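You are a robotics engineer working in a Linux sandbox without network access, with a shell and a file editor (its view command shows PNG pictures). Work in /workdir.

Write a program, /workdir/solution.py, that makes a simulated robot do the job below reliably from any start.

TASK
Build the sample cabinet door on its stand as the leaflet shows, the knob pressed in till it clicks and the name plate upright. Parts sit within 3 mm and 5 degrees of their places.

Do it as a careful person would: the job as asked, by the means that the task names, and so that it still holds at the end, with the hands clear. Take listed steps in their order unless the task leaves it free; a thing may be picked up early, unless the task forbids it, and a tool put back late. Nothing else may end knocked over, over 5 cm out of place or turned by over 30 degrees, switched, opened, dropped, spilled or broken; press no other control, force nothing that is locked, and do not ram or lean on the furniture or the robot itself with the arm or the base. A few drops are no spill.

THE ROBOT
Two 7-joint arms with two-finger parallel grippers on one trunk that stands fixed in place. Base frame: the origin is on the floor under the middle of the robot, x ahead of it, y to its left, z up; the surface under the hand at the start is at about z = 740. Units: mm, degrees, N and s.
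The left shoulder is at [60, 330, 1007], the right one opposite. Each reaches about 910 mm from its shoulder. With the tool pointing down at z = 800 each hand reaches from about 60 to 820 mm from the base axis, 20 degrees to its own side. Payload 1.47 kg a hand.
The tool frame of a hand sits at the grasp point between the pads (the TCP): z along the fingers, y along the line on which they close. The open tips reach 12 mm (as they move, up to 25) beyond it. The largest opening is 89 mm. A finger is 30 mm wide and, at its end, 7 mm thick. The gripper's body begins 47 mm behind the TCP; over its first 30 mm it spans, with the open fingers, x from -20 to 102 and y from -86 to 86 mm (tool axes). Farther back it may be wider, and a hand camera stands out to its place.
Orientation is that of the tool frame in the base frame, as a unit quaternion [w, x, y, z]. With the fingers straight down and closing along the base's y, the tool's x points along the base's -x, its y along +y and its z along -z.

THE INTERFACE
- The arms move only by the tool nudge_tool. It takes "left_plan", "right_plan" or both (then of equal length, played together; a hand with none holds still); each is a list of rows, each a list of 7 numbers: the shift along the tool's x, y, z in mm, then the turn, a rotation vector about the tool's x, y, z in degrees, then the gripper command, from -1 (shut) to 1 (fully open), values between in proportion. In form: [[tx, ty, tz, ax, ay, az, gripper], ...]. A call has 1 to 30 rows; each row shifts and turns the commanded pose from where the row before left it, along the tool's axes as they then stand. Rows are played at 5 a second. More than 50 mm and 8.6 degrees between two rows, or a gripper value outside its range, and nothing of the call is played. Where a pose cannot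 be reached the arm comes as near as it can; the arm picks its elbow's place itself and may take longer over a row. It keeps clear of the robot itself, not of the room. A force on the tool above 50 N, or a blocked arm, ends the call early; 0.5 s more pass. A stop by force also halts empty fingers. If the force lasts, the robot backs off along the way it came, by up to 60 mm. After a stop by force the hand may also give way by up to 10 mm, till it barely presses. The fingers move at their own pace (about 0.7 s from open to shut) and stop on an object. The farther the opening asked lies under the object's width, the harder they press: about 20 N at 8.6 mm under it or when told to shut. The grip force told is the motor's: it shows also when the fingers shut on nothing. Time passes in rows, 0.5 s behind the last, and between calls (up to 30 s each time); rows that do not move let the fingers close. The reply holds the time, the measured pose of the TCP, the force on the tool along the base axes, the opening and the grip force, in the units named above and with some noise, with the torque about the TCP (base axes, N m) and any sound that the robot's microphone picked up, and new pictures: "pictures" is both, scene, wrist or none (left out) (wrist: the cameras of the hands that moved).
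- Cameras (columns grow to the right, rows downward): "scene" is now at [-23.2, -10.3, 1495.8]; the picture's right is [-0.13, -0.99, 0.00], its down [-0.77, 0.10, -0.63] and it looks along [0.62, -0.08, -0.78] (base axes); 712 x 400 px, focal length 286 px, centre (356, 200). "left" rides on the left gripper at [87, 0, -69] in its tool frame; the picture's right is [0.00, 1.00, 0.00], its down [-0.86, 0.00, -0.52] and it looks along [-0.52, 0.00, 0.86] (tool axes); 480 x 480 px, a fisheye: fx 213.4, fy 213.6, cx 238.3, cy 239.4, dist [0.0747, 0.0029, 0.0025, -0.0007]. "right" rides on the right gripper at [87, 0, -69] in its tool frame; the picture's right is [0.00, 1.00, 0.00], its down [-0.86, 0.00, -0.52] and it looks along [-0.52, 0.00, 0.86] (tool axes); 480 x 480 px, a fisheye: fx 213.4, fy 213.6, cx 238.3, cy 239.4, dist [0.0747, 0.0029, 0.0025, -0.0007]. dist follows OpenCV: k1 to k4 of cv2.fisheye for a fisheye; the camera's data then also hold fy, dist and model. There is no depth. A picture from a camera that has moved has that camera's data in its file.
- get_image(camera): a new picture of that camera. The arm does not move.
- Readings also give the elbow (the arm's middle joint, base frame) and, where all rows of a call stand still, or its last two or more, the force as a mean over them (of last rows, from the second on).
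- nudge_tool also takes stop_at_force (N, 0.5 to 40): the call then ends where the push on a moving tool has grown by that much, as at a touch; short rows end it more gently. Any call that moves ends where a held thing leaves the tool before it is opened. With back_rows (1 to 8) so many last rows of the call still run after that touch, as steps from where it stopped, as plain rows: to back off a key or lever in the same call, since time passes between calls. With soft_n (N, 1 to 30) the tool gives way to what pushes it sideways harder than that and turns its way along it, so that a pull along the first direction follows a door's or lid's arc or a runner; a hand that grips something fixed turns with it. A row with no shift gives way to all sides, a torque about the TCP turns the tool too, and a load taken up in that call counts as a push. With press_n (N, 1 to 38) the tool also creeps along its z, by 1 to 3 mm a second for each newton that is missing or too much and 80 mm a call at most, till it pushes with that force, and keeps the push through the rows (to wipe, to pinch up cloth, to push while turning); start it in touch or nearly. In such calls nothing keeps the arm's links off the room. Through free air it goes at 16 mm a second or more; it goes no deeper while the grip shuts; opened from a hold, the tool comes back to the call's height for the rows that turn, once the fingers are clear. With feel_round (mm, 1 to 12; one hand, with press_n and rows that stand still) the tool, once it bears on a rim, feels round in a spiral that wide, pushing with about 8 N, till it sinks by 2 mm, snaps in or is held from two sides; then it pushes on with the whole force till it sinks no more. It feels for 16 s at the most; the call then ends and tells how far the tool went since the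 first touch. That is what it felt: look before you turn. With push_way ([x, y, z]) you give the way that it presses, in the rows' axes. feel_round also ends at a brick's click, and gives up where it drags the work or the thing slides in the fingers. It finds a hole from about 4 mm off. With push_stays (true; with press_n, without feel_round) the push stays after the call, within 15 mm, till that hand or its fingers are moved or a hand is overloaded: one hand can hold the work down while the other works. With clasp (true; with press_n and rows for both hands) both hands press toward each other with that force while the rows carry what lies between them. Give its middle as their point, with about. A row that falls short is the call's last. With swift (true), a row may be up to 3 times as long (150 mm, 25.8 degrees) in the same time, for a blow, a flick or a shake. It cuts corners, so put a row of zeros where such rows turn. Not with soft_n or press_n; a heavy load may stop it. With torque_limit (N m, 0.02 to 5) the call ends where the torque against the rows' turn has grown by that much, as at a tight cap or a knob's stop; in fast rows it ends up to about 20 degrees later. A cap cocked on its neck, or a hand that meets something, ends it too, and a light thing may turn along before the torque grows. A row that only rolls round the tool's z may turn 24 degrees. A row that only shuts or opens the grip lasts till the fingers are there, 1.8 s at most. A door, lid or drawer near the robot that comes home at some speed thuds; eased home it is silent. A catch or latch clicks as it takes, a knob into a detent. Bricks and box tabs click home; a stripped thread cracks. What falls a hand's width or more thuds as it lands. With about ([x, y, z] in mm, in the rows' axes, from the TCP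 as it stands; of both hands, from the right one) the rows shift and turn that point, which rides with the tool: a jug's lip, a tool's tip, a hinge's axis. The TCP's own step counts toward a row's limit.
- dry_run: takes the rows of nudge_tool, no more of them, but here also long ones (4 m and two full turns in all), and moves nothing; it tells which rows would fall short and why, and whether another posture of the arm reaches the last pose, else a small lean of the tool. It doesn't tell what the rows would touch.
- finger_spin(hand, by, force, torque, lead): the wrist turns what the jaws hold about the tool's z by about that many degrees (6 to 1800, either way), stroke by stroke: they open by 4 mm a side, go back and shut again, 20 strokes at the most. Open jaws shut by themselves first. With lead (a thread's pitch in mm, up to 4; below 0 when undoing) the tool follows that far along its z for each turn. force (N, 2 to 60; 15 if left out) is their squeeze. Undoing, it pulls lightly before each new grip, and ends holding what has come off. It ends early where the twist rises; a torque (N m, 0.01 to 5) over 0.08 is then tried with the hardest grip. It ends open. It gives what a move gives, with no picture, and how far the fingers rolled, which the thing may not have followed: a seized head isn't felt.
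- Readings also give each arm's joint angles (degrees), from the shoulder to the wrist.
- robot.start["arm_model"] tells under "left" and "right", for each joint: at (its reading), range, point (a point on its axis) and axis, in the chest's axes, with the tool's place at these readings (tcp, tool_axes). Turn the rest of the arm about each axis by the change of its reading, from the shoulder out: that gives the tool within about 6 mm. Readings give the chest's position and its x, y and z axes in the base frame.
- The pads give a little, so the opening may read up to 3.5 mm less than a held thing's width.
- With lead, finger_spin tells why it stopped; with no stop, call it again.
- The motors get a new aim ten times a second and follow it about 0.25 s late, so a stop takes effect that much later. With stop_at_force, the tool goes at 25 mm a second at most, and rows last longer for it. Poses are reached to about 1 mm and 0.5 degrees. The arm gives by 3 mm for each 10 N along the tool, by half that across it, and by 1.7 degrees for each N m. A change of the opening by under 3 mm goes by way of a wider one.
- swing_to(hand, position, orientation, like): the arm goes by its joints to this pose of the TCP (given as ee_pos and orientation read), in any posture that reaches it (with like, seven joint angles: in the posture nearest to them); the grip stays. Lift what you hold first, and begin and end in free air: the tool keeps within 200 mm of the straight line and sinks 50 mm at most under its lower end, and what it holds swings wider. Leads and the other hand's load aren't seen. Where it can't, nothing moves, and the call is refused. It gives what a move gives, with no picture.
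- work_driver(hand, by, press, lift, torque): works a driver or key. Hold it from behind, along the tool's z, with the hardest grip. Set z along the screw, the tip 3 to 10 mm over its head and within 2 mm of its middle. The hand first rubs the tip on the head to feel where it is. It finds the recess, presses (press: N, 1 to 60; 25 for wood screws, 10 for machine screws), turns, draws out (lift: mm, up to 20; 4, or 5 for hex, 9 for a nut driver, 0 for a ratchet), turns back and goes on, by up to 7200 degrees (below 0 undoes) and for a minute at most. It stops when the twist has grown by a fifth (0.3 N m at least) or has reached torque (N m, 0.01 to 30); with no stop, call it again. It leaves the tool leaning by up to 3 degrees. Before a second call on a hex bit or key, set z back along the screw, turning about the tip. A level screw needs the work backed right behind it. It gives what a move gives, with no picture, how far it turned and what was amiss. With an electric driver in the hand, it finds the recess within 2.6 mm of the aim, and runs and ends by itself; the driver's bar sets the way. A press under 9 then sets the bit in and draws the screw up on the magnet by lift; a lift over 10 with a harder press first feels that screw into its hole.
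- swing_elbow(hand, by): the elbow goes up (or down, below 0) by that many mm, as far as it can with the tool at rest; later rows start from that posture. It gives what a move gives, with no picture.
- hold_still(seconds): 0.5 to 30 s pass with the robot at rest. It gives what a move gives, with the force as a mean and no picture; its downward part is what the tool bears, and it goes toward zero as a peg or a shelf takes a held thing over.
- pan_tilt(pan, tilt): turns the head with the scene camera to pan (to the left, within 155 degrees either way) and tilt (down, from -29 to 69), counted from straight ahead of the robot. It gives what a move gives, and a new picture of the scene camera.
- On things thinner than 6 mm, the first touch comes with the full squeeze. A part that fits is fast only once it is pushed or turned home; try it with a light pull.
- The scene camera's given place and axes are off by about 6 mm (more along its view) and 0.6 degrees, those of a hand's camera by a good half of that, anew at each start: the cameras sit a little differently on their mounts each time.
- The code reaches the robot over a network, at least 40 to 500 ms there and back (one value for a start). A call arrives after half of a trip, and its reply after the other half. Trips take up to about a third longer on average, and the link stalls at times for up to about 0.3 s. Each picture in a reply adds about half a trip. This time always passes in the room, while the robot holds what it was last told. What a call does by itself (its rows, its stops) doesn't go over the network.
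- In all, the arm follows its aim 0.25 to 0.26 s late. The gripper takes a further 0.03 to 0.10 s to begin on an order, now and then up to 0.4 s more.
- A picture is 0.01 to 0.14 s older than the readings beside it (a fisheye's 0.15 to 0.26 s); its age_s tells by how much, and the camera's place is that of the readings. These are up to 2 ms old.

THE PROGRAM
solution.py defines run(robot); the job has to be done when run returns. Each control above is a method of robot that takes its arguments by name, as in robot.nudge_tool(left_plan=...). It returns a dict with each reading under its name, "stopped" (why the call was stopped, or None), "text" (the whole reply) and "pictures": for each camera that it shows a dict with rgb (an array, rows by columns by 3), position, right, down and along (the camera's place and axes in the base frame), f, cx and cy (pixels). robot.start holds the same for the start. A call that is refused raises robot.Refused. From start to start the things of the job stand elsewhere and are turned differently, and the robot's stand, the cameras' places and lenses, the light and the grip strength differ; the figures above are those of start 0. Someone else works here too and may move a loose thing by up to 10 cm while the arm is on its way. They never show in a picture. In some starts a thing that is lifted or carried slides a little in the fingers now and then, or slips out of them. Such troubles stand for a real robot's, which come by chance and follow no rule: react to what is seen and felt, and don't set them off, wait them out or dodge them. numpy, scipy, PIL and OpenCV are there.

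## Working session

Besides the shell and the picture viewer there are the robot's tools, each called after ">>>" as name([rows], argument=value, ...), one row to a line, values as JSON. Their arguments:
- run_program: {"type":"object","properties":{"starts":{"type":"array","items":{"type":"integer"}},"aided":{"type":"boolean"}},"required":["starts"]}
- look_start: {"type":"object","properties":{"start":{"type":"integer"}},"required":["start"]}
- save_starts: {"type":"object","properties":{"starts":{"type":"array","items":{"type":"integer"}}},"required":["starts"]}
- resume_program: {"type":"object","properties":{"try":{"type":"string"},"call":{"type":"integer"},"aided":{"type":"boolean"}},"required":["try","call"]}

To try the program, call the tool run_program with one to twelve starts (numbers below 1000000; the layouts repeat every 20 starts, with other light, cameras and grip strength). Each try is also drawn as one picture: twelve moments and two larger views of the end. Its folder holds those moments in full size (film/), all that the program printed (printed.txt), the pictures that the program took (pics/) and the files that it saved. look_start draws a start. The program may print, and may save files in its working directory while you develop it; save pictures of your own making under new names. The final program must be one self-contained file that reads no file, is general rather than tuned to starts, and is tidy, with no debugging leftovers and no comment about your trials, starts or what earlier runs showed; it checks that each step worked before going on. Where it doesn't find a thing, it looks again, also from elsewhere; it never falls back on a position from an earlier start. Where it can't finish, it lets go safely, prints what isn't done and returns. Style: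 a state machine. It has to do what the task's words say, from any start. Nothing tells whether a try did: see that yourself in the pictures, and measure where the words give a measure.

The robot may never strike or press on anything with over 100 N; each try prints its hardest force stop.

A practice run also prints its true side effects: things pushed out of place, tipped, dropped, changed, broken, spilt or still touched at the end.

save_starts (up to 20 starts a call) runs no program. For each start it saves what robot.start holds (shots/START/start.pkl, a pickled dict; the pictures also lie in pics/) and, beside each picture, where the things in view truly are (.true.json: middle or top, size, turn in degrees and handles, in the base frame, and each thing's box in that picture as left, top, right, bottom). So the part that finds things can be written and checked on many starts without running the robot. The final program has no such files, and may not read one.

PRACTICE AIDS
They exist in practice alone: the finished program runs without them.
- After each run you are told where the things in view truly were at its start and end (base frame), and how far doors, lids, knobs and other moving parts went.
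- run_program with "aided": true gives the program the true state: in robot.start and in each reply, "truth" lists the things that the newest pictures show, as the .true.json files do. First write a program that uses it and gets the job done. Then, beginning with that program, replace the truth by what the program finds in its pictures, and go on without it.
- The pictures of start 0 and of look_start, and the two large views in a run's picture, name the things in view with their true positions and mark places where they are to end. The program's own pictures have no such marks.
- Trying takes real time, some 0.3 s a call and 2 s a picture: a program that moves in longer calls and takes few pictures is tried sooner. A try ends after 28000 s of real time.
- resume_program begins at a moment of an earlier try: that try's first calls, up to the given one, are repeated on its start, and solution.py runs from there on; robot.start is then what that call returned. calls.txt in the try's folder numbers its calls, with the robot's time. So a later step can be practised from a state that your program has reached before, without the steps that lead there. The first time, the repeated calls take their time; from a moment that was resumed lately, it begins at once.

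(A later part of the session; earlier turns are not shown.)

```bash
cd /workdir; wc -l dev/*.py | tail -60; cat dev/mk.sh
```

```text
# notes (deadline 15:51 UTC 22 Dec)
Leaflet: 1 stand, 2 stiles (plain left, drilled right seen from front=slot side, grooves inward, hole near top), 3 lower rail groove up,
4 panel, 5 upper rail groove down, 6 crown, 7 knob from front (square peg), 8 name plate in slot in front.
Stand yaw truth -90 => slot toward robot; starts 5,7,9,12,19 reversed, 15 sideways. knob tilt 0 (on peg), 180 (start 12), 73 lying (11,14,19).
get_image reply has no readings. All 20 layouts were shown by save_starts (so no "new" layouts remain).
    13 dev/e10.py
    18 dev/e11.py
    26 dev/e2.py
    39 dev/e3.py
    37 dev/e4.py
    33 dev/e5.py
    13 dev/e6.py
     5 dev/e7.py
    27 dev/e8.py
    35 dev/e9.py
     2 dev/ed.py
   304 dev/find.py
   154 dev/geo.py
    16 dev/head.py
   530 dev/job.py
   106 dev/kin.py
    12 dev/kv.py
    11 dev/kw.py
    10 dev/kz.py
    15 dev/lay.py
   268 dev/plan.py
   119 dev/rig.py
   104 dev/rig0.py
     8 dev/sh.py
   168 dev/shapes.py
    14 dev/slip.py
     7 dev/t1.py
     9 dev/t10.py
     9 dev/t11.py
     9 dev/t12.py
    20 dev/t13.py
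    11 dev/t14.py
     9 dev/t15.py
    15 dev/t16.py
    16 dev/t17.py
    10 dev/t18.py
    14 dev/t19.py
    46 dev/t2.py
    10 dev/t20.py
    32 dev/t21.py
    11 dev/t22.py
    17 dev/t23.py
    17 dev/t24.py
    15 dev/t3.py
    10 dev/t4.py
    25 dev/t5.py
    10 dev/t6.py
    19 dev/t7.py
    14 dev/t8.py
    14 dev/t9.py
    21 dev/truth.py
    30 dev/view.py
   166 dev/vision.py
     3 dev/x1.py
    12 dev/x2.py
    16 dev/x3.py
    12 dev/x4.py
     6 dev/x4b.py
     1 dev/x5.py
  2879 total
cd /workdir/dev; cat head.py geo.py shapes.py kin.py plan.py vision.py find.py rig.py job.py > ../solution.py
if [ "$1" = final ]; then sed -i -E '/^ *(log|rel)\(/d; /#dev$/d' ../solution.py; else cat aid.py $@ >> ../solution.py; fi
python3 -m py_compile ../solution.py
```

```bash
cd /workdir/dev; cat head.py geo.py shapes.py
```

```text
"""Builds the sample cabinet door on its stand.

The program keeps a model of the bench made of boxes. It finds the things in pictures,
plans every grasp and arm motion against that model, looks again before each grasp and
each joint, and makes the joints by touch.
"""
from collections import namedtuple
from itertools import product

import cv2
import numpy as np
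from scipy import ndimage
from scipy.sparse.csgraph import dijkstra
from scipy.spatial.transform import Rotation


# ---------------------------------------------------------------- geometry

X, Y, Z = np.eye(3)


def vec(*a):
    return np.array(a, float)


def norm(v):
    return np.linalg.norm(v, axis=-1)


def unit(v):
    return v / (norm(v)[..., None] + 1e-12)


def rot(axis, deg=1.0):
    """Matrix of the rotation vector axis * deg, in degrees."""
    return cv2.Rodrigues(np.radians(np.asarray(axis, float) * deg))[0]


def rotvec(R):
    return Rotation.from_matrix(R).as_rotvec(degrees=True)


def spins(axis, deg):
    """Rotation matrices about one axis (or one axis each) for an array of angles."""
    return Rotation.from_rotvec(np.radians(deg)[:, None] * axis).as_matrix()


def turned(R, v):
    return (R @ v[..., None])[..., 0]


def back(R):
    return np.swapaxes(R, -1, -2)


def angle_about(axis, u, v):
    """The turn about axis that takes u toward v."""
    across = (u * v).sum(-1) - (axis * u).sum(-1) * (axis * v).sum(-1)
    return np.degrees(np.arctan2((axis * np.cross(u, v)).sum(-1), across))


def pose(p=(0, 0, 0), R=None):
    T = np.eye(4)
    T[:3, 3] = p
    if R is not None:
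        T[:3, :3] = R
    return T


def inv(T):
    return pose(-T[:3, :3].T @ T[:3, 3], T[:3, :3].T)


def apply(T, P):
    return P @ T[:3, :3].T + T[:3, 3]


def shifted(T, d):
    return pose(T[:3, 3] + d, T[:3, :3])


def pivot(point, axis, deg):
    """The motion that turns about an axis through a point."""
    R = rot(axis, deg)
    return pose(point - R @ point, R)


def flat_pose(x, y, z, yaw):
    return pose((x, y, z), rot(Z, yaw))


def yaw_of(T):
    return np.degrees(np.arctan2(T[1, 0], T[0, 0]))


def gap(A, B):
    """Distance (mm) and angle (degrees) between two poses."""
    c = (np.trace(A[:3, :3].T @ B[:3, :3]) - 1) / 2
    return norm(A[:3, 3] - B[:3, 3]), np.degrees(np.arccos(np.clip(c, -1, 1)))


def blend(A, B, t):
    turn = rotvec(A[:3, :3].T @ B[:3, :3])
    return pose(A[:3, 3] + t * (B[:3, 3] - A[:3, 3]), A[:3, :3] @ rot(turn, t))


def sweep(T, d, step=8.0):
    """The poses that T passes through on a shift by d."""
    return np.array([shifted(T, d * t) for t in np.linspace(0, 1, int(norm(d) / step) + 2)])


def tool_pose(p, z, x):
    """Tool frame at p with the fingers along z and the camera's side toward x."""
    z = unit(np.asarray(z, float))
    x = unit(x - z * (x @ z))
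    return pose(p, np.column_stack([x, np.cross(z, x), z]))


def downward(p, yaw, lean=0.0):
    """Tool pose with the fingers down; at yaw 0 the camera is on the robot's side."""
    return pose(p, rot(Z, yaw) @ rot(Y, 180 - lean))


def box(x0, x1, y0, y1, z0, z1):
    return np.array([[x0, y0, z0], [x1, y1, z1]], float)


def centred(sx, sy, z0, z1, x=0.0, y=0.0):
    return box(x - sx / 2, x + sx / 2, y - sy / 2, y + sy / 2, z0, z1)


def corners(b):
    return np.array([[b[i, 0], b[j, 1], b[k, 2]] for i in (0, 1) for j in (0, 1) for k in (0, 1)])


def solids(T, boxes):
    """Boxes at each of these poses, as rows: middle, three axes, half sizes."""
    T, boxes = np.reshape(T, (-1, 1, 4, 4)), np.reshape(boxes, (-1, 2, 3))
    out = np.empty((len(T), len(boxes), 5, 3))
    out[:, :, 0] = turned(T[..., :3, :3], boxes.mean(1)) + T[..., :3, 3]
    out[:, :, 1:4] = back(T[..., :3, :3])
    out[:, :, 4] = (boxes[:, 1] - boxes[:, 0]) / 2
    return out


def clearance(A, B, enough=40.0):
    """For each set of solids in A, its least gap from the solids B (by separating axes)."""
    least, each, A = np.full(len(A), enough), A.shape[1], A.reshape(-1, 5, 3)
    d = A[:, None, 0] - B[None, :, 0]
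    outside = np.maximum(np.abs(np.einsum('abk,bik->abi', d, B[:, 1:4], optimize=True)) - B[:, 4], 0)
    i, j = np.nonzero(norm(outside) - norm(A[:, 4])[:, None] < enough)
    a, b = A[i], B[j]
    mixed = np.cross(a[:, 1:4, None], b[:, None, 1:4]).reshape(-1, 9, 3)
    axes = np.hstack([a[:, 1:4], b[:, 1:4], unit(mixed + 1e-6 * a[:, 1:2])])
    extent = sum((np.abs(axes @ back(s[:, 1:4])) * s[:, 4:]).sum(2) for s in (a, b))
    np.minimum.at(least, i // each, (np.abs(turned(axes, d[i, j])) - extent).max(1))
    return least


def unhidden(eye, P, blocks):
    """Which points can be seen from the eye past these solids."""
    clear = np.ones(len(P), bool)
    for s in blocks:
        origin, D = s[1:4] @ (eye - s[0]), (P - eye) @ s[1:4].T + 1e-9
        t0, t1 = (-s[4] - origin) / D, (s[4] - origin) / D
        near, far = np.minimum(t0, t1).max(1), np.maximum(t0, t1).min(1)
        clear &= (near > far) | (far < 0) | (near > 1)
    return clear


# ---------------------------------------------------------------- the kit

TABLE = 740.0

# Colours as logarithms against the table's: brightness, red over blue, green over both. Middles, then spreads.
BROWN, WOOD, PAINT, BLACK, BRASS, BARE = range(6)
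TONES = np.array([[(-0.25, 0.62, -0.035), (0.35, 0.14, 0.025)], [(0.05, 0.73, 0.04), (0.35, 0.12, 0.02)],
                  [(0.65, 0.36, 0.0), (0.4, 0.11, 0.025)], [(-1.8, 0.15, 0.0), (0.8, 0.4, 0.1)],
                  [(0.0, 1.5, 0.2), (0.8, 0.55, 0.15)], [(-0.1, 0.03, 0.0), (0.4, 0.12, 0.03)]], np.float32)

# Where a thing may be gripped: the point between the pads, the axis they close on, the
# width there, how far the tips go past that point, and how unwelcome that grip is.
Handle = namedtuple('Handle', 'point axis width beyond cost')


def outline(b, z):
    """The four edges of a box at height z."""
    c = [(b[0, 0], b[0, 1], z), (b[1, 0], b[0, 1], z), (b[1, 0], b[1, 1], z), (b[0, 0], b[1, 1], z)]
    return [(c[i], c[(i + 1) % 4]) for i in range(4)]


def rim(sx, sy, z, x=0.0, y=0.0):
    return outline(centred(sx, sy, z, z, x, y), z)


def posts(b):
    """The four upright edges of a box."""
    return [(a, (a[0], a[1], b[1, 2])) for a, _ in outline(b, b[0, 2])]


def wire(b):
    return outline(b, b[0, 2]) + outline(b, b[1, 2]) + posts(b)


def ring(radius, z, sides=12):
    c = [(radius * np.cos(a), radius * np.sin(a), z) for a in np.arange(sides + 1) * 2 * np.pi / sides]
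    return list(zip(c, c[1:]))


def tilts(axis, *angles):
    return [rot(axis, a) for a in angles]


class Shape:
    """A thing in its own frame.

    tones, boxes: what it is made of. lines: the edges that show. turns: the motions that leave it
    the same. rests: the ways it can lie on the table, of which the first `usual` are the likely ones.
    lays: the ways to set it down, where they are not the rests.
    """

    def __init__(self, tones, boxes, lines, handles=(), turns=(), rests=(np.eye(3),), usual=1, lays=None):
        self.tones, self.boxes, self.lines = tones, np.array(boxes), np.array(lines, float)
        self.handles, self.turns, self.rests, self.usual = handles, [np.eye(4), *turns], rests, usual
        self.lays, samples = lays or rests, []
        for a, b in self.lines:
            length = norm(b - a)
            n, inset = int(np.sqrt(length) * 3), min(0.3, 1.2 / length)
            points = a + np.linspace(inset, 1 - inset, n)[:, None] * (b - a)
            samples.append(np.column_stack([points, np.tile(np.r_[unit(b - a), length / n], (n, 1))]))
        samples = np.vstack(samples)
        self.points, self.ways, self.spacing = samples[:, :3], samples[:, 3:6], samples[:, 6]
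        self.corners = np.vstack([corners(b) for b in self.boxes])
        self.middle = (self.corners.min(0) + self.corners.max(0)) / 2
        self.radius = norm(self.corners - self.middle).max()

    def resting(self, R):
        """The pose, turned by R, in which the shape rests on the table with its middle over the origin."""
        x, y, _ = R @ self.middle
        return pose((-x, -y, TABLE - (self.corners @ R[2]).min()), R)

    def joined(self, other, seat):
        """This shape with another one set squarely into it."""
        boxes = [*self.boxes, *np.sort(apply(seat, other.boxes), axis=1)]
        return Shape(self.tones + other.tones, boxes, [*self.lines, *apply(seat, other.lines)])


def stile_shape(side, marks, turns):
    """A stile with its groove on this side along x."""
    b = centred(38, 19, 0, 212)
    lines = wire(b) + [((19 * side, y, 0), (19 * side, y, 212)) for y in (-3.2, 3.2)] + marks
    handles = [Handle(vec(0, 0, z), axis, width, beyond, cost + extra)
               for z, cost in ((187, 0), (150, 1), (106, 1), (25, 3))
               for axis, width, beyond, extra in ((Y, 19, 12, 0), (X, 38, 5, 1.5))]
    return Shape([PAINT], [b], lines, handles, turns, tilts(X, 0, 90, 270, 180) + tilts(Y, 90, 270))


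HALF_TURN = pose(R=rot(Z, 180))
MORTISE, SLOT, HOLE = 76.0, -42.0, pose((4.5, -9.5, 167.5), rot(X, 90))
STAND = Shape([BROWN], [centred(240, 130, 0, 32)],
              rim(240, 130, 32) + rim(70.4, 4.4, 32, 0, SLOT) + rim(38, 19, 32, -MORTISE, 10) + rim(38, 19, 32, MORTISE, 10))
PLAIN = stile_shape(1, [], [pivot(106 * Z, X, 180)])
DRILLED = stile_shape(-1, list(apply(HOLE, np.array(rim(7.5, 7.5, 0)))), [])
RAIL = Shape([PAINT, WOOD], [centred(114, 19, 0, 38), centred(130, 6, 0, 29)],
             wire(centred(114, 19, 0, 38)) + [((-57, y, 38), (57, y, 38)) for y in (-3.2, 3.2)],
             [Handle(vec(x, 0, z), Y, 19, 3, abs(x) / 15 + 4 * (z != 19)) for x in (0, -20, 20, -38, 38) for z in (19, 7, 31)]
             + [Handle(vec(x, 0, 19), Z, 38, 4, 3) for x in (0, -42, 42)],
             [HALF_TURN], tilts(X, 0, 180, 90), usual=2)
PANEL = Shape([PAINT], [centred(130, 6, 0, 132)], wire(centred(130, 6, 0, 132)),
              [Handle(vec(x, 0, 117), Y, 6, 13, abs(x) / 20) for x in (0, -25, 25)], [HALF_TURN], tilts(X, 90))
CROWN = Shape([PAINT] * 2, [centred(217, 45, 16, 23), centred(200, 28, 0, 16)], rim(217, 45, 23),
              [Handle(vec(x, 0, 18), Y, 45, beyond, abs(x) / 20 + cost) for x in (0, -35, 35) for beyond, cost in ((11, 0), (3, 3))],
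              [HALF_TURN], tilts(X, 0, 180), lays=tilts(X, 0))
PLATE = Shape([BRASS], [centred(70, 4, 0, 50)], wire(centred(70, 4, 0, 50)),
              [Handle(41 * Z, X, 70, 10, 0), Handle(8 * Z, X, 70, 0.3, 3)], rests=tilts(X, 90, 270))
KNOB = Shape([BLACK] * 3, [centred(25, 25, 28.3, 36.7), centred(11, 11, 10, 11.6), centred(6.4, 6.4, 0.5, 28)],
             wire(centred(24.8, 24.8, 28.4, 36.6)) + rim(6.4, 6.4, 0.6) + posts(centred(6.4, 6.4, 0.6, 10)) + ring(7.4, 10.8)
             + [(a, (a[0], a[1], 28)) for a, _ in ring(4.5, 12, 4)],
             [Handle(z * Z, axis, 26, beyond, cost) for axis in (X, Y) for z, beyond, cost in ((34, 8, 0), (31, 2.5, 2))]
             + [Handle(33 * Z + out * np.cross(axis, Z), axis, 26, 3, abs(out) / 3) for axis in (X, Y) for out in (-9, -5, 5, 9)],
             [pose(R=R) for R in tilts(Z, 90, 180, 270)], tilts(X, 0, 180, 73, 90), usual=4, lays=tilts(X, 73, 112, 0))
STILE_HOLDER = Shape([WOOD], [centred(130, 170, 0, 30)], rim(130, 170, 30))
PANEL_HOLDER = Shape([WOOD], [centred(148, 130, 0, 28)], rim(148, 130, 28))
LEAFLET = Shape([PAINT], [box(-212, 212, 0, 12, 0, 300)], [e for e in wire(box(-210, 210, 0, 0, 0, 297)) if e[0] != e[1]],
                rests=tilts(X, -27))

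# The things by name, and for those that come in a holder, that holder and their places in it.
KIT = {'stand': STAND, 'stile holder': STILE_HOLDER, 'panel holder': PANEL_HOLDER, 'leaflet': LEAFLET,
       'crown': CROWN, 'lower rail': RAIL, 'upper rail': RAIL, 'knob': KNOB,
       'plain stile': PLAIN, 'drilled stile': DRILLED, 'panel': PANEL, 'name plate': PLATE}
PACKED = {'plain stile': ('stile holder', (33, 58, 8)), 'drilled stile': ('stile holder', (-33, 5, 8)),
          'panel': ('panel holder', (0, 35, 8)), 'name plate': ('panel holder', (0, -40, 8))}

# One joint: the part, its seat in the stand's frame (x to the viewer's right, y to the back), the way
# it goes in, how far it goes from first contact, and how much of that it may slide by itself.
Step = namedtuple('Step', 'part seat way travel slide')

STEPS = [Step('plain stile', pose((-MORTISE, 10, 10)), -Z, 22, 0),
         Step('drilled stile', pose((MORTISE, 10, 10)), -Z, 22, 0),
         Step('lower rail', pose((0, 10, 32)), -Z, 190, 130),
         Step('panel', pose((0, 10, 61)), -Z, 161, 0),
         Step('upper rail', pose((0, 10, 222), rot(X, 180)), -Z, 38, 0),
         Step('crown', pose((0, 10, 214)), -Z, 8, 0),
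         Step('knob', pose((MORTISE, 10, 10)) @ HOLE @ pose(-10 * Z), Y, 10, 0),
         Step('name plate', pose((0, SLOT, 10)), -Z, 22, 0)]


class Body:
    """A shape at a pose: in the base frame, or in the frame of the hand that holds it; None while unknown.

    It may sit in another body, its base. Each fit to pictures sets how much of its
    edges was in sight (seen) and how much of that was found there (found).
    """

    def __init__(self, shape, T=None, hand=None):
        self.shape, self.T, self.hand = shape, T, hand
        self.base, self.seat = None, None
        self.seen, self.found = 0.0, 0.0

    @property
    def support(self):
        return self.found / (self.seen + 2)

    @property
    def evidence(self):
        return self.found - 0.4 * self.seen

    @property
    def middle(self):
        return apply(self.T, self.shape.middle)

    def placed(self, tools):
        return tools[self.hand] @ self.T if self.hand else self.T

    def solids(self, tools):
        return solids(self.placed(tools), self.shape.boxes)[0]
```

```bash
cd /workdir/dev; cat plan.py
```

```text
# ---------------------------------------------------------------- planning

# The table, the camera's mast and the feet of the two arms.
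FIXTURES = solids(np.eye(4), [box(-300, 1200, -1500, 1500, TABLE - 100, TABLE), box(-300, 0, -80, 80, TABLE, 1600),
                              centred(130, 130, TABLE, 1000, 60, 330), centred(130, 130, TABLE, 1000, 60, -330)])[0]
# The space that things may fill before the bench has been seen.
UNSEEN = box(150, 1100, -900, 900, TABLE, TABLE + 250)
# The layer over the table in which the flat samples lie that are no part of the kit.
LITTER = solids(np.eye(4), box(0, 1200, -1500, 1500, TABLE, TABLE + 13.5))[0]
BACK_OFF, LIFT, HOVER = 60.0, 45.0, 25.0
STRIDE = vec(45, 45, 45, 45, 45, 45, 100)  # the most that each joint turns in one swing

# A way to hold a part: the tool's pose in the part's frame and the width between the pads.
Grasp = namedtuple('Grasp', 'hand G width cost')
# A pick: its cost, the opening with which the hand comes in, and its stretch.
Pick = namedtuple('Pick', 'cost opening stretch')
# A stretch of straight moves: its cost, the posture to begin it in, and the tool's pose there.
Stretch = namedtuple('Stretch', 'cost q T')
# A pose for a part, with its way in, travel and slide as in a Step.
Goal = namedtuple('Goal', 'T way travel slide cost')
# How a held part gets to a goal, and how far short of it the hand lets go.
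Delivery = namedtuple('Delivery', 'cost goal short stretch')
Plan = namedtuple('Plan', 'cost grasp pick delivery')


def slack(width):
    """The opening with which the hand lets go of a thing of this width."""
    return min(WIDEST, width + 14)


def grasps(shape):
    """Each hand on each handle, coming from every side, either way round. A stile should not be seen end-on."""
    for handle in shape.handles:
        first = -X if handle.axis[2] else -Z
        for angle in range(0, 360, 5 if shape is PLATE else 15):
            z = rot(handle.axis, angle) @ first
            tcp = handle.point + z * (handle.beyond - tip_reach(handle.width))
            for side, hand in product((1, -1), HANDS):
                G = tool_pose(tcp, z, side * np.cross(handle.axis, z))
                end_on = shape in (PLAIN, DRILLED) and norm(apply(G, CAMERA)[:2]) < 30
                yield Grasp(hand, G, handle.width, handle.cost + 5 * end_on)


def joint_distance(a, b):
    return np.abs((a - b) * vec(1, 1, 1, 1, 0.6, 0.6, 0.4)).sum(-1)


def lean_cost(T):
    """Fingers that point down are liked best."""
    lean = np.degrees(np.arccos(np.clip(-T[2, 2], -1, 1)))
    return lean / 40 + (lean / 50) ** 2 if lean < 105 else np.inf


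class Planner:
    """Finds grasps, postures and routes that keep hands, arms and loads clear of the things on the bench."""

    def __init__(self, chains, bench):
        self.chains, self.bench = chains, bench
        self.unknown = [UNSEEN]
        self.wary = False  # whether the fingers have met something near the part
        self.random = np.random.default_rng(0)

    def obstacles(self, *without):
        """The fixtures, the space not known to be free, and all that no hand holds."""
        return np.vstack([FIXTURES, solids(np.eye(4), self.unknown)[0]] + [b.solids({}) for b in self.bench.known(*without) if not b.hand])

    def stretch(self, hand, poses, obstacles, near):
        """The best posture at the first pose, not far from near, from which the arm can pass through them all."""
        chain, later = self.chains[hand], None
        for T in poses[::-1]:
            Q, cost = chain.postures(T)
            if later is not None and len(Q):
                allowed = 25 + gap(T, later[2])[0] / 5
                change = np.abs(Q[:, None] - later[0]).max(2)
                cost = cost + np.where(change < allowed, later[1] + change / 40, np.inf).min(1)
            Q, cost = Q[np.isfinite(cost)], cost[np.isfinite(cost)]
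            if not len(Q):
                return None
            room = clearance(chain.forward(Q)[1][:, 2:], obstacles)
            if room.max() < 6:
                return None
            later = Q[room >= 6], (cost + (40 - room) / 20)[room >= 6], T
        cost = later[1] / len(poses) + (joint_distance(later[0], near) / 250) ** 2
        return Stretch(cost.min(), later[0][cost.argmin()], poses[0])

    def pick(self, body, grasp):
        """The way in to this grasp and up with the body, if there is one."""
        T = body.T @ grasp.G
        if not np.isfinite(lean_cost(T)):
            return None
        everything = self.obstacles()
        way_in, way_up = sweep(T, -BACK_OFF * T[:3, 2]), sweep(T, LIFT * Z)
        shut = clearance(solids(way_up, hand_boxes(grasp.width)), self.obstacles(body)).min()
        if shut < 1.5:
            return None
        options, low = [], clearance(solids(T, finger_boxes(grasp.width)), LITTER)[0] < 0
        for spare, extra in ((26, 0), (16, 0.1), (8, 0.5))[2 if self.wary else int(low):]:
            opening = min(WIDEST, grasp.width + spare)
            room = min(shut, clearance(solids(way_in, hand_boxes(opening)), everything).min())
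            if room >= 1.5:
                options.append((max(0, 10 - room) / 4 + 3 * max(0, 3 - room) + extra + 6 * (low and self.wary), opening))
            if room >= min(shut, 9):
                break
        found = options and self.stretch(grasp.hand, [way_in[-1], T, way_up[-1]], everything, self.chains[grasp.hand].easy)
        return Pick(found.cost + min(options)[0], min(options)[1], found) if found else None

    def place(self, body, grasp, near, goal):
        """The delivery of a body, held so, to a goal."""
        T = goal.T @ grasp.G
        if not np.isfinite(lean_cost(T)):
            return None
        obstacles, boxes = self.obstacles(body), hand_boxes(slack(grasp.width))
        way_in = sweep(T, -(goal.travel + HOVER) * goal.way, 4.0)[::-1]
        free = np.minimum.accumulate(clearance(solids(way_in, boxes), obstacles)) >= 3
        if not free[0]:
            return None
        end = way_in[free][-1]
        short = gap(end, T)[0]
        if short > goal.slide + 0.01:
            return None
        way_out = sweep(end, -(BACK_OFF + max(0, goal.travel - short - 60)) * T[:3, 2])
        room = clearance(solids(np.vstack([way_in[free], way_out]), boxes), obstacles).min()
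        found = room >= 2.5 and self.stretch(grasp.hand, [way_in[0], end, way_out[-1]], obstacles, near)
        if not found:
            return None
        cost = goal.cost + found.cost + lean_cost(T) + (max(0, 10 - room) / 4 if not short else short / 30 + 2)
        blind = goal.travel and not unhidden(apply(end, CAMERA), apply(end @ inv(grasp.G), body.shape.middle)[None] - goal.travel * goal.way, obstacles)[0]
        return Delivery(cost + 6 * blind, goal, short, found)

    def direct(self, body, goals, barred=(), patience=60):
        """The best plan in which one grasp takes a body to one of the goals, or None."""
        options = []
        for grasp in grasps(body.shape):
            cost = grasp.cost + lean_cost(body.T @ grasp.G) + sum(4 for b in barred if b.hand == grasp.hand and gap(grasp.G, b.G)[1] < 20)
            if np.isfinite(cost):
                options += [(cost + goal.cost + lean_cost(goal.T @ grasp.G), cost, grasp, goal) for goal in goals]
        best, picks = None, {}
        for least, cost, grasp, goal in sorted(options, key=lambda o: o[0]):
            if least + 1.0 >= (best.cost if best else np.inf) or patience <= 0:
                break
            if id(grasp) not in picks:
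                picks[id(grasp)] = self.pick(body, grasp)
            pick = picks[id(grasp)]
            delivery = pick and self.place(body, grasp, pick.stretch.q, goal)
            if delivery:
                patience -= 1
                if not best or cost + pick.cost + delivery.cost < best.cost:
                    best = Plan(cost + pick.cost + delivery.cost, grasp, pick, delivery)
        return best

    def lay_goals(self, body, spots):
        """Goals for a body on the roomiest of these spots of the table: a list for each way to set it down."""
        shape, others = body.shape, self.obstacles(body)[1:]
        rooms = clearance(solids(np.array([pose((*spot, TABLE + 20)) for spot in spots]), centred(1, 1, 0, 1)), others, 130.0)
        goals = [[] for _ in shape.lays]
        for k in np.argsort(-rooms, kind='stable')[:3]:
            for R, some in zip(shape.lays, goals):
                for yaw in range(0, 360, 45):
                    T = flat_pose(*spots[k], 0, yaw) @ shape.resting(R)
                    if clearance(solids(T, shape.boxes), others)[0] > 25:
                        some += [Goal(T @ turn, -Z, 0, 15, (130 - rooms[k]) / 50) for turn in shape.turns]
        return goals

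    def by_table(self, body, goals, spots, barred):
        """The best plan that lays a body down so that a second grasp can take it to the goals."""
        start, stops = body.T, []
        for some in filter(None, self.lay_goals(body, spots)):
            body.T = some[0].T
            onward = self.direct(body, goals, patience=5)
            body.T = start
            if onward or (body.shape is KNOB and abs(some[0].T[2, :3] @ start[2, :3]) < 0.9):
                stops += [goal._replace(cost=goal.cost + (onward.cost if onward else 30)) for goal in some]
        return self.direct(body, stops, barred)

    def by_hand(self, body, goals):
        """Two plans: one hand picks a body up and holds it out, and the other takes it on to the goals. Or None."""
        givers, takers, found = [], [], []
        for grasp in grasps(body.shape):
            pick = lean_cost(body.T @ grasp.G) < 2.2 and self.pick(body, grasp)
            givers += [(grasp.cost + pick.cost, grasp, pick)] if pick else []
            for goal in goals:
                delivery = lean_cost(goal.T @ grasp.G) < 1.5 and self.place(body, grasp, self.chains[grasp.hand].easy, goal)
                takers += [(grasp.cost + delivery.cost, grasp, delivery)] if delivery else []
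        pairs = [(a[0] + b[0], *a[1:], *b[1:]) for a, b in product(givers, takers) if a[1].hand != b[1].hand]
        for cost, first, pick, second, delivery in sorted(pairs, key=lambda pair: pair[0]):
            room = min(clearance(solids(sweep(a.G, -BACK_OFF * a.G[:3, 2], 15), hand_boxes(slack(a.width))),
                                 solids(b.G, hand_boxes(b.width))[0]).min() for a, b in ((first, second), (second, first)))
            meeting = room > 4 and self.meeting(body, first, second)
            if meeting:
                extra, goal, holding, coming = meeting
                cost += extra + max(0, 16 - room) / 3
                found.append((Plan(cost, first, pick, Delivery(0, goal, 0, holding)), Plan(cost, second, Pick(0, slack(second.width), coming), delivery)))
            if len(found) == 10:
                break
        return min(found, key=lambda plans: plans[0].cost, default=None)

    def meeting(self, body, first, second):
        """The best pose in the air for a body held with both these grasps: its cost, itself as a goal, and both hands' stretches."""
        toward = (first.G[:3, 2] - second.G[:3, 2]) * self.chains[first.hand].side
        frame = tool_pose(np.zeros(3), -Y, X) @ inv(tool_pose(body.shape.middle, toward, first.G[:3, 1]))
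        obstacles, found = self.obstacles(body), []
        for point, yaw, roll in product(((360, 0, 950), (420, 0, 1120)), (0, -30, 30), range(0, 360, 30)):
            M = pose(point, rot(Z, yaw) @ rot(Y, roll)) @ frame
            ways = [sweep(T, -BACK_OFF * T[:3, 2], 60) for T in (M @ first.G, M @ second.G)]
            hands = [solids(way, hand_boxes(WIDEST)) for way in ways]
            if max(way[0][2, 2] for way in ways) > 0.3 or clearance(np.vstack(hands), obstacles).min() < 25:
                continue
            holding = self.stretch(first.hand, ways[0][[0, -1]], np.vstack([obstacles, *hands[1]]), self.chains[first.hand].easy)
            arm = holding and np.vstack([obstacles, *hands[0], grown(self.chains[first.hand].forward(holding.q)[1][0], 30)])
            coming = holding and self.stretch(second.hand, ways[1][[-1, 0]], arm, self.chains[second.hand].easy)
            if coming:
                found.append((holding.cost + coming.cost, Goal(M, -Z, 0, 0, 0), holding, coming))
        return min(found, key=lambda meeting: meeting[0], default=None)

    def route(self, hand, start, end, boxes, load, obstacles):
        """Postures that lead from start to end by straight joint moves, or None."""
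        chain = self.chains[hand]

        def room(Q):
            tools, links = chain.forward(Q)
            parts = [links[:, 2:], solids(tools, boxes)] + ([solids(tools @ load.T, load.shape.boxes)] if load else [])
            return clearance(np.hstack(parts), obstacles, 25.0), tools[:, :3, 3]

        ends, places = room([start, end])

        def free(Q):
            have, at = room(Q)
            need = np.minimum(ends - 1, 0.7 * ends) + 0.08 * norm(at[:, None] - places)
            return have >= np.minimum(need.min(1), 22)

        nodes, barred, passed = [start, end], set(), set()
        for noise in (0, 0, 0, 12, 25, 40):
            Q = np.array(nodes)
            length = joint_distance(Q[:, None], Q) + 25
            for i, j in barred:
                length[i, j] = length[j, i] = 0
            for _ in range(150):
                before = dijkstra(length, indices=1, return_predecessors=True)[1]
                if before[0] < 0:
                    break
                path = [0]
                while path[-1] != 1:
                    path.append(before[path[-1]])
                for i, j in set(zip(path, path[1:])) - passed:
                    if not free(np.linspace(Q[i], Q[j], int(np.abs(Q[i] - Q[j]).max() / 1.5) + 3)).all():
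                        barred.add((i, j))
                        length[i, j] = length[j, i] = 0
                        break
                    passed.add((i, j))
                else:
                    return Q[path]
            more = self.waypoints(chain, start, end, noise)
            nodes += list(more[free(more)])
        return None

    def waypoints(self, chain, start, end, noise):
        """Random postures above and beside the straight way from start to end."""
        found = []
        for t in np.clip(self.random.uniform(-0.4, 1.4, 24), 0, 1):
            q = start + t * (end - start)
            offset = self.random.normal(0, 70, 3) * self.random.uniform(0, 2) + Z * self.random.uniform(0, 200)
            Q, cost = chain.postures(shifted(chain.forward(q)[0][0], offset))
            if len(Q):
                q = Q[(np.abs(Q - q).max(1) + 3 * cost).argmin()]
            found.append(q + self.random.normal(0, 1, 7) * noise)
        return np.clip(found, chain.limits[:, 0] + 6, chain.limits[:, 1] - 6)
```

```bash
cd /workdir/dev; cat job.py | sed -n 1,290p
```

```text
# ---------------------------------------------------------------- the job

SIDE = {'left': 1, 'right': -1}
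OTHER = {'left': 'right', 'right': 'left'}
TRIES = 9  # troubles with one part before the job is given up
AWKWARD = 16.0  # the cost of a plan above which it is worth laying the part down another way


class Builder:
    """The state machine. Each state is a method that returns the next state."""

    def __init__(self, robot):
        self.rig, self.bench = Rig(robot), Bench()
        self.planner = Planner(self.rig.chains, self.bench)
        self.stand, self.todo = self.bench['stand'], list(STEPS)
        self.early = [step for step in STEPS if step.part not in PACKED]  # loose parts that may need moving first
        self.spots = []  # free places on the table
        self.doubts = {'knob'}  # parts that need a close look
        self.lost = None  # a body that is no longer where the bench has it
        self.barred = []  # grasps that have failed
        self.hand, self.grasp, self.pick, self.delivery = HANDS[0], None, None, None
        self.seat = None  # where the held part is going, in the stand's frame
        self.anchor = None  # how it was last known to lie in the hand
        self.parted = None  # where it left the hand
        self.retreat = None  # the tool's way out of what it is in
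        self.relay = None  # the plan of the hand that is to take the part over
        self.giver = None  # the grasp of the hand that is holding the part out
        self.troubles, self.surveys, self.surveyed = 0, 0, False

    def run(self):
        state = self.survey
        while state:
            try:
                state = state()
            except Trouble as trouble:
                print(f'{self.step.part if self.todo else "end"}: {trouble}')
                self.troubles += 1
                state = self.recover if self.troubles < 2 * TRIES else None
        print('Not done: ' + ', '.join(step.part for step in self.todo) if self.todo else 'The door is built.')

    @property
    def step(self):
        return (self.early or self.todo)[0]

    @property
    def part(self):
        return self.bench[self.step.part]

    @property
    def way(self):
        return self.stand.T[:3, :3] @ self.step.way

    def goals(self):
        step = self.step
        return [Goal(self.stand.T @ step.seat @ turn, self.way, step.travel, step.slide, 0) for turn in self.part.shape.turns]

    def home(self, short=0.0):
        """The tool's pose when the part is so far short of its seat."""
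        return shifted(self.stand.T @ self.seat @ inv(self.part.T), -short * self.way)

    def short(self):
        """How far the part is short of its seat."""
        return (self.home()[:3, 3] - self.rig.tool(self.hand)[:3, 3]) @ self.way

    # ---- moving and looking

    def around(self, hand):
        """All that a hand has to keep clear of: the bench, the other arm and its load."""
        other = OTHER[hand]
        loads = [b.solids({other: self.rig.tool(other)}) for b in self.bench.values() if b.hand == other]
        return np.vstack([self.planner.obstacles(), grown(self.rig.arm(other), 10), *loads])

    def travel(self, hand, stretch):
        """Takes a hand along a free route to the start of a stretch. False if there is none."""
        rig, chain = self.rig, self.rig.chains[hand]
        load = next((b for b in self.bench.values() if b.hand == hand), None)
        path = self.planner.route(hand, rig.joints(hand), stretch.q, hand_boxes(rig.opening(hand)), load, self.around(hand))
        if path is None:
            return False
        if hand == self.hand:
            self.retreat = None
        stops = [q for a, b in zip(path, path[1:]) for q in np.linspace(a, b, int((np.abs(a - b) / STRIDE).max()) + 2)[1:]]
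        for q, T in zip(stops, [*chain.forward(stops)[0][:-1], stretch.T]):
            rig.swing(hand, T, q)
        return True

    def go(self, hand, T):
        """Takes a hand to T if that is free and in reach."""
        obstacles = self.around(hand)
        free = clearance(solids(T, hand_boxes(self.rig.opening(hand))), obstacles)[0] > 25
        stretch = free and self.planner.stretch(hand, [T], obstacles, self.rig.joints(hand))
        return bool(stretch) and self.travel(hand, stretch)

    def park(self, hand):
        T = downward((230, 430 * SIDE[hand], 1100), 60 * SIDE[hand])
        if gap(self.rig.tool(hand), T)[0] > 20 and not self.go(hand, T):
            raise Trouble(f'the {hand} hand finds no way to its rest')

    def overview(self):
        """Pictures of the whole bench from the head and from above; each time from other places."""
        rig, shift = self.rig, ((0, 0), (40, -130), (40, 130))[self.surveys % 3]
        rig.call('pan_tilt', pan=shift[1] / 10 - 6, tilt=54)
        views = [rig.view('scene', rig.now['pictures']['scene'])]
        for hand in (h for h in HANDS if h not in rig.loads):
            rig.grip(hand, WIDEST)
            for x, y, yaw, lean in ((400, 220, 0, 0), (500, 20, 90, -10), (480, 200, 190, -10)):
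                if self.go(hand, downward((x + shift[0], SIDE[hand] * y + shift[1] - 70, 1050), SIDE[hand] * yaw, lean)):
                    views.append(rig.look(hand))
            self.park(hand)
        return views

    def close_ups(self, point, count, hands=None):
        """Pictures of a point from the nearer hand, turned differently for each and as near as there is room."""
        views = []
        for hand in hands or sorted(HANDS, key=lambda h: -SIDE[h] * point[1]):
            if not views:
                self.park(OTHER[hand])
                self.rig.grip(hand, WIDEST)
            for yaw in () if views else (10, 100, 190, 280):
                for height in (110, 150, 200, 280):
                    T = downward(point + height * Z, SIDE[hand] * yaw)
                    if len(views) < count and self.go(hand, shifted(T, -30 * T[:3, 0])):
                        views.append(self.rig.look(hand))
                        break
        return views

    def fence(self):
        """Keeps the hands off whatever may stand to the left and right of the kit."""
        ys = np.concatenate([apply(b.T, b.shape.corners)[:, 1] for b in self.bench.known(self.bench['leaflet']) if not b.hand])
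        self.planner.unknown = [box(200, 1100, *span, TABLE, TABLE + 105) for span in ((ys.max() + 60, 1200), (-1200, ys.min() - 60))]

    def sight(self):
        """Looks how the part lies in the hand, from that hand and from the head. Returns the hand's picture."""
        view = self.rig.look(self.hand)
        if self.part.shape is KNOB:
            self.bench.in_fingers(self.part, view)
        elif self.bench.in_hand(self.part, self.anchor, [view, self.rig.look('scene')], self.grasp.width):
            self.anchor = self.part.T
        return view

    # ---- states: finding

    def survey(self):
        """Looks over the bench for all that is not known."""
        bench, mounts, first = self.bench, list(self.rig.mounts.values()), not self.spots
        for hand in HANDS:
            self.park(hand)
        if self.lost:
            bench.put(self.lost, None)
        self.lost, self.surveyed, self.planner.unknown = None, False, [UNSEEN]
        views = self.overview()
        self.surveys += 1
        for name in ('stand', 'stile holder', 'panel holder', 'leaflet'):
            if bench[name].T is None and bench.find(bench[name], views, mounts=mounts if first else ()) and first:
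                bench.calibrate(views, mounts)
        if any(bench[name].T is None for name in ('stand', 'stile holder', 'panel holder')):
            raise Trouble('the stand or a holder is not to be seen')
        self.fence()
        if first:
            for hand in HANDS:
                views += self.close_ups((self.stand.middle + vec(300, -70, 800)) / 2, 3, [hand])
            bench.calibrate(views, mounts)
            self.spots = bare_spots(views)
        for name, body in bench.items():
            fell = self.parted if body is self.part and self.troubles % 3 else None
            if body.T is None and name != 'leaflet' and bench.find(body, views, self.surveys > 1, fell=fell):
                self.spots += [body.middle[:2]] if first else []
                self.doubts |= set() if first else {name}
        if first:
            bench.calibrate(views, mounts)
        self.fence()
        self.surveyed = True
        log('survey', *[k for k, b in bench.items() if b.T is None], *mounts)
        return self.choose

    def choose(self):
        """Turns to the next part; of the two rails it takes the one that lies the right way up."""
        if self.todo and self.part.base is self.stand:
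            self.todo.pop(0)
            self.troubles, self.barred = 0, []
        if not self.todo or self.troubles >= TRIES:
            return self.give_up
        bench, (lower, upper) = self.bench, (self.bench['lower rail'], self.bench['upper rail'])
        if all(b.T is not None and not b.base and not b.hand for b in (lower, upper)) and lower.T[2, 2] < upper.T[2, 2] - 0.5:
            bench['lower rail'], bench['upper rail'] = upper, lower
        if self.part.T is None:
            raise Trouble('the part is not to be seen')
        if self.part.hand:
            return self.reroute
        if self.step.part in self.doubts and not self.part.base:
            return self.examine
        return self.foresee if self.early else self.prepare

    def examine(self):
        """Looks closely how a loose part lies."""
        views = self.close_ups(self.part.middle, 2)
        self.doubts.discard(self.step.part)
        if views and not self.bench.find(self.part, views, True):
            self.lost = self.part
            raise Trouble('the part is not where it seemed to be')
        return self.choose

    def seek(self):
        """Looks for a part that has left the hand: in the seat or holder below that place, else all over the bench."""
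        bench, step = self.bench, self.step
        seats = [(self.stand, step.seat)] if step.part != 'knob' or self.rig.clicked() else []
        if step.part in PACKED:
            seats.append((bench[PACKED[step.part][0]], pose(PACKED[step.part][1])))
        for base, seat in seats if self.parted is not None else ():
            point = apply(base.T @ seat, self.part.shape.middle)
            if norm((point - self.parted)[:2]) < 40 and bench.sits(self.part, base, seat, self.close_ups(point, 2)):
                return self.choose
        return self.survey

    # ---- states: fetching

    def foresee(self):
        """Tries a loose part's step on the model. If the door would be in the way by then, the part is moved now."""
        done = [(self.bench[step.part], self.bench[step.part].T, step.seat) for step in STEPS[:STEPS.index(self.step)]]
        for body, _, seat in done:
            body.T = self.stand.T @ seat
        plan = self.planner.direct(self.part, self.goals(), patience=20)
        for body, T, _ in done:
            body.T = T
        log('foresee', self.step.part, plan and plan.cost)
        return self.go_on if plan and plan.cost < AWKWARD else self.prepare

    def go_on(self):
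        """Leaves the loose part where it is till its turn comes."""
        self.early.pop(0)
        self.troubles, self.barred = 0, []
        return self.choose

    def prepare(self):
        """Plans the grasp; if no one grasp serves well, the part is first laid down another way or handed over."""
        planner, part, fences = self.planner, self.part, self.planner.unknown
        for planner.unknown in (fences, []):
            plan = None if self.early else planner.direct(part, self.goals(), self.barred)
            if not plan or plan.cost > AWKWARD:
                detour = planner.by_table(part, self.goals(), self.spots, self.barred)
                plan = detour if detour and (not plan or detour.cost < plan.cost) else plan
            if not plan and not self.early:
                plan, self.relay = planner.by_hand(part, self.goals()) or (None, None)
            if plan:
                _, self.grasp, self.pick, self.delivery = plan
                self.hand = self.grasp.hand
                log('==', self.step.part, self.hand, self.grasp.width, plan.cost, 'lean', np.degrees(np.arccos(-0.99999 * vec((part.T @ self.grasp.G)[2, 2], (self.delivery.goal.T @ self.grasp.G)[2, 2]))), self.delivery.short, self.delivery.goal.travel, 'fence', len(planner.unknown), 't', self.rig.now['time'])
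                return self.reach
            if self.early:
                return self.go_on
        self.fence()
        self.doubts.add(self.step.part)
        raise Trouble('no grasp serves')

    def check_part(self, within):
        """Looks at the part, which has to be within so many mm and degrees of where it was."""
        part, before = self.part, self.part.T
        view = self.rig.look(self.hand)
        if not self.bench.follow(part, [view]):
            log('  unseen', self.bench.last.support, self.bench.last.seen)
            raise Trouble('the part is not where it was')
        if part.base:
            fit([(part, [view], moves(part.T, (1, 1, 0), (0.5, 0.5, 1)))], self.bench.known(), (4, 2))
        log('  seen', *gap(before @ self.grasp.G, part.T @ self.grasp.G), self.bench.last.support, self.bench.last.seen)
        if max(gap(before @ self.grasp.G, part.T @ self.grasp.G)) > within:
            raise Trouble('the part has been moved')

    def reach(self):
        """Brings the open hand before the part."""
        if not self.giver:
            self.park(OTHER[self.hand])
        self.rig.grip(self.hand, self.pick.opening)
        if not self.travel(self.hand, self.pick.stretch):
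            self.barred.append(self.grasp)
            raise Trouble('no free route to the part')
        self.retreat = self.rig.aims[self.hand]
        self.check_part(6)
        return self.take

    def take(self):
        """Goes round the part with the fingers, and shuts them once it is seen between them."""
        rig, hand, part, grasp = self.rig, self.hand, self.part, self.grasp
        T = part.T @ grasp.G
        self.retreat = shifted(T, -BACK_OFF * T[:3, 2])
        rig.line(hand, self.retreat)
        free = rig.line(hand, T, 5, stop_at_force=5) and not rig.touching(hand)
        if free:
            self.check_part(4)
            rig.settle(hand, part.T @ grasp.G, 0.9)
        if not free or rig.touching(hand):
```

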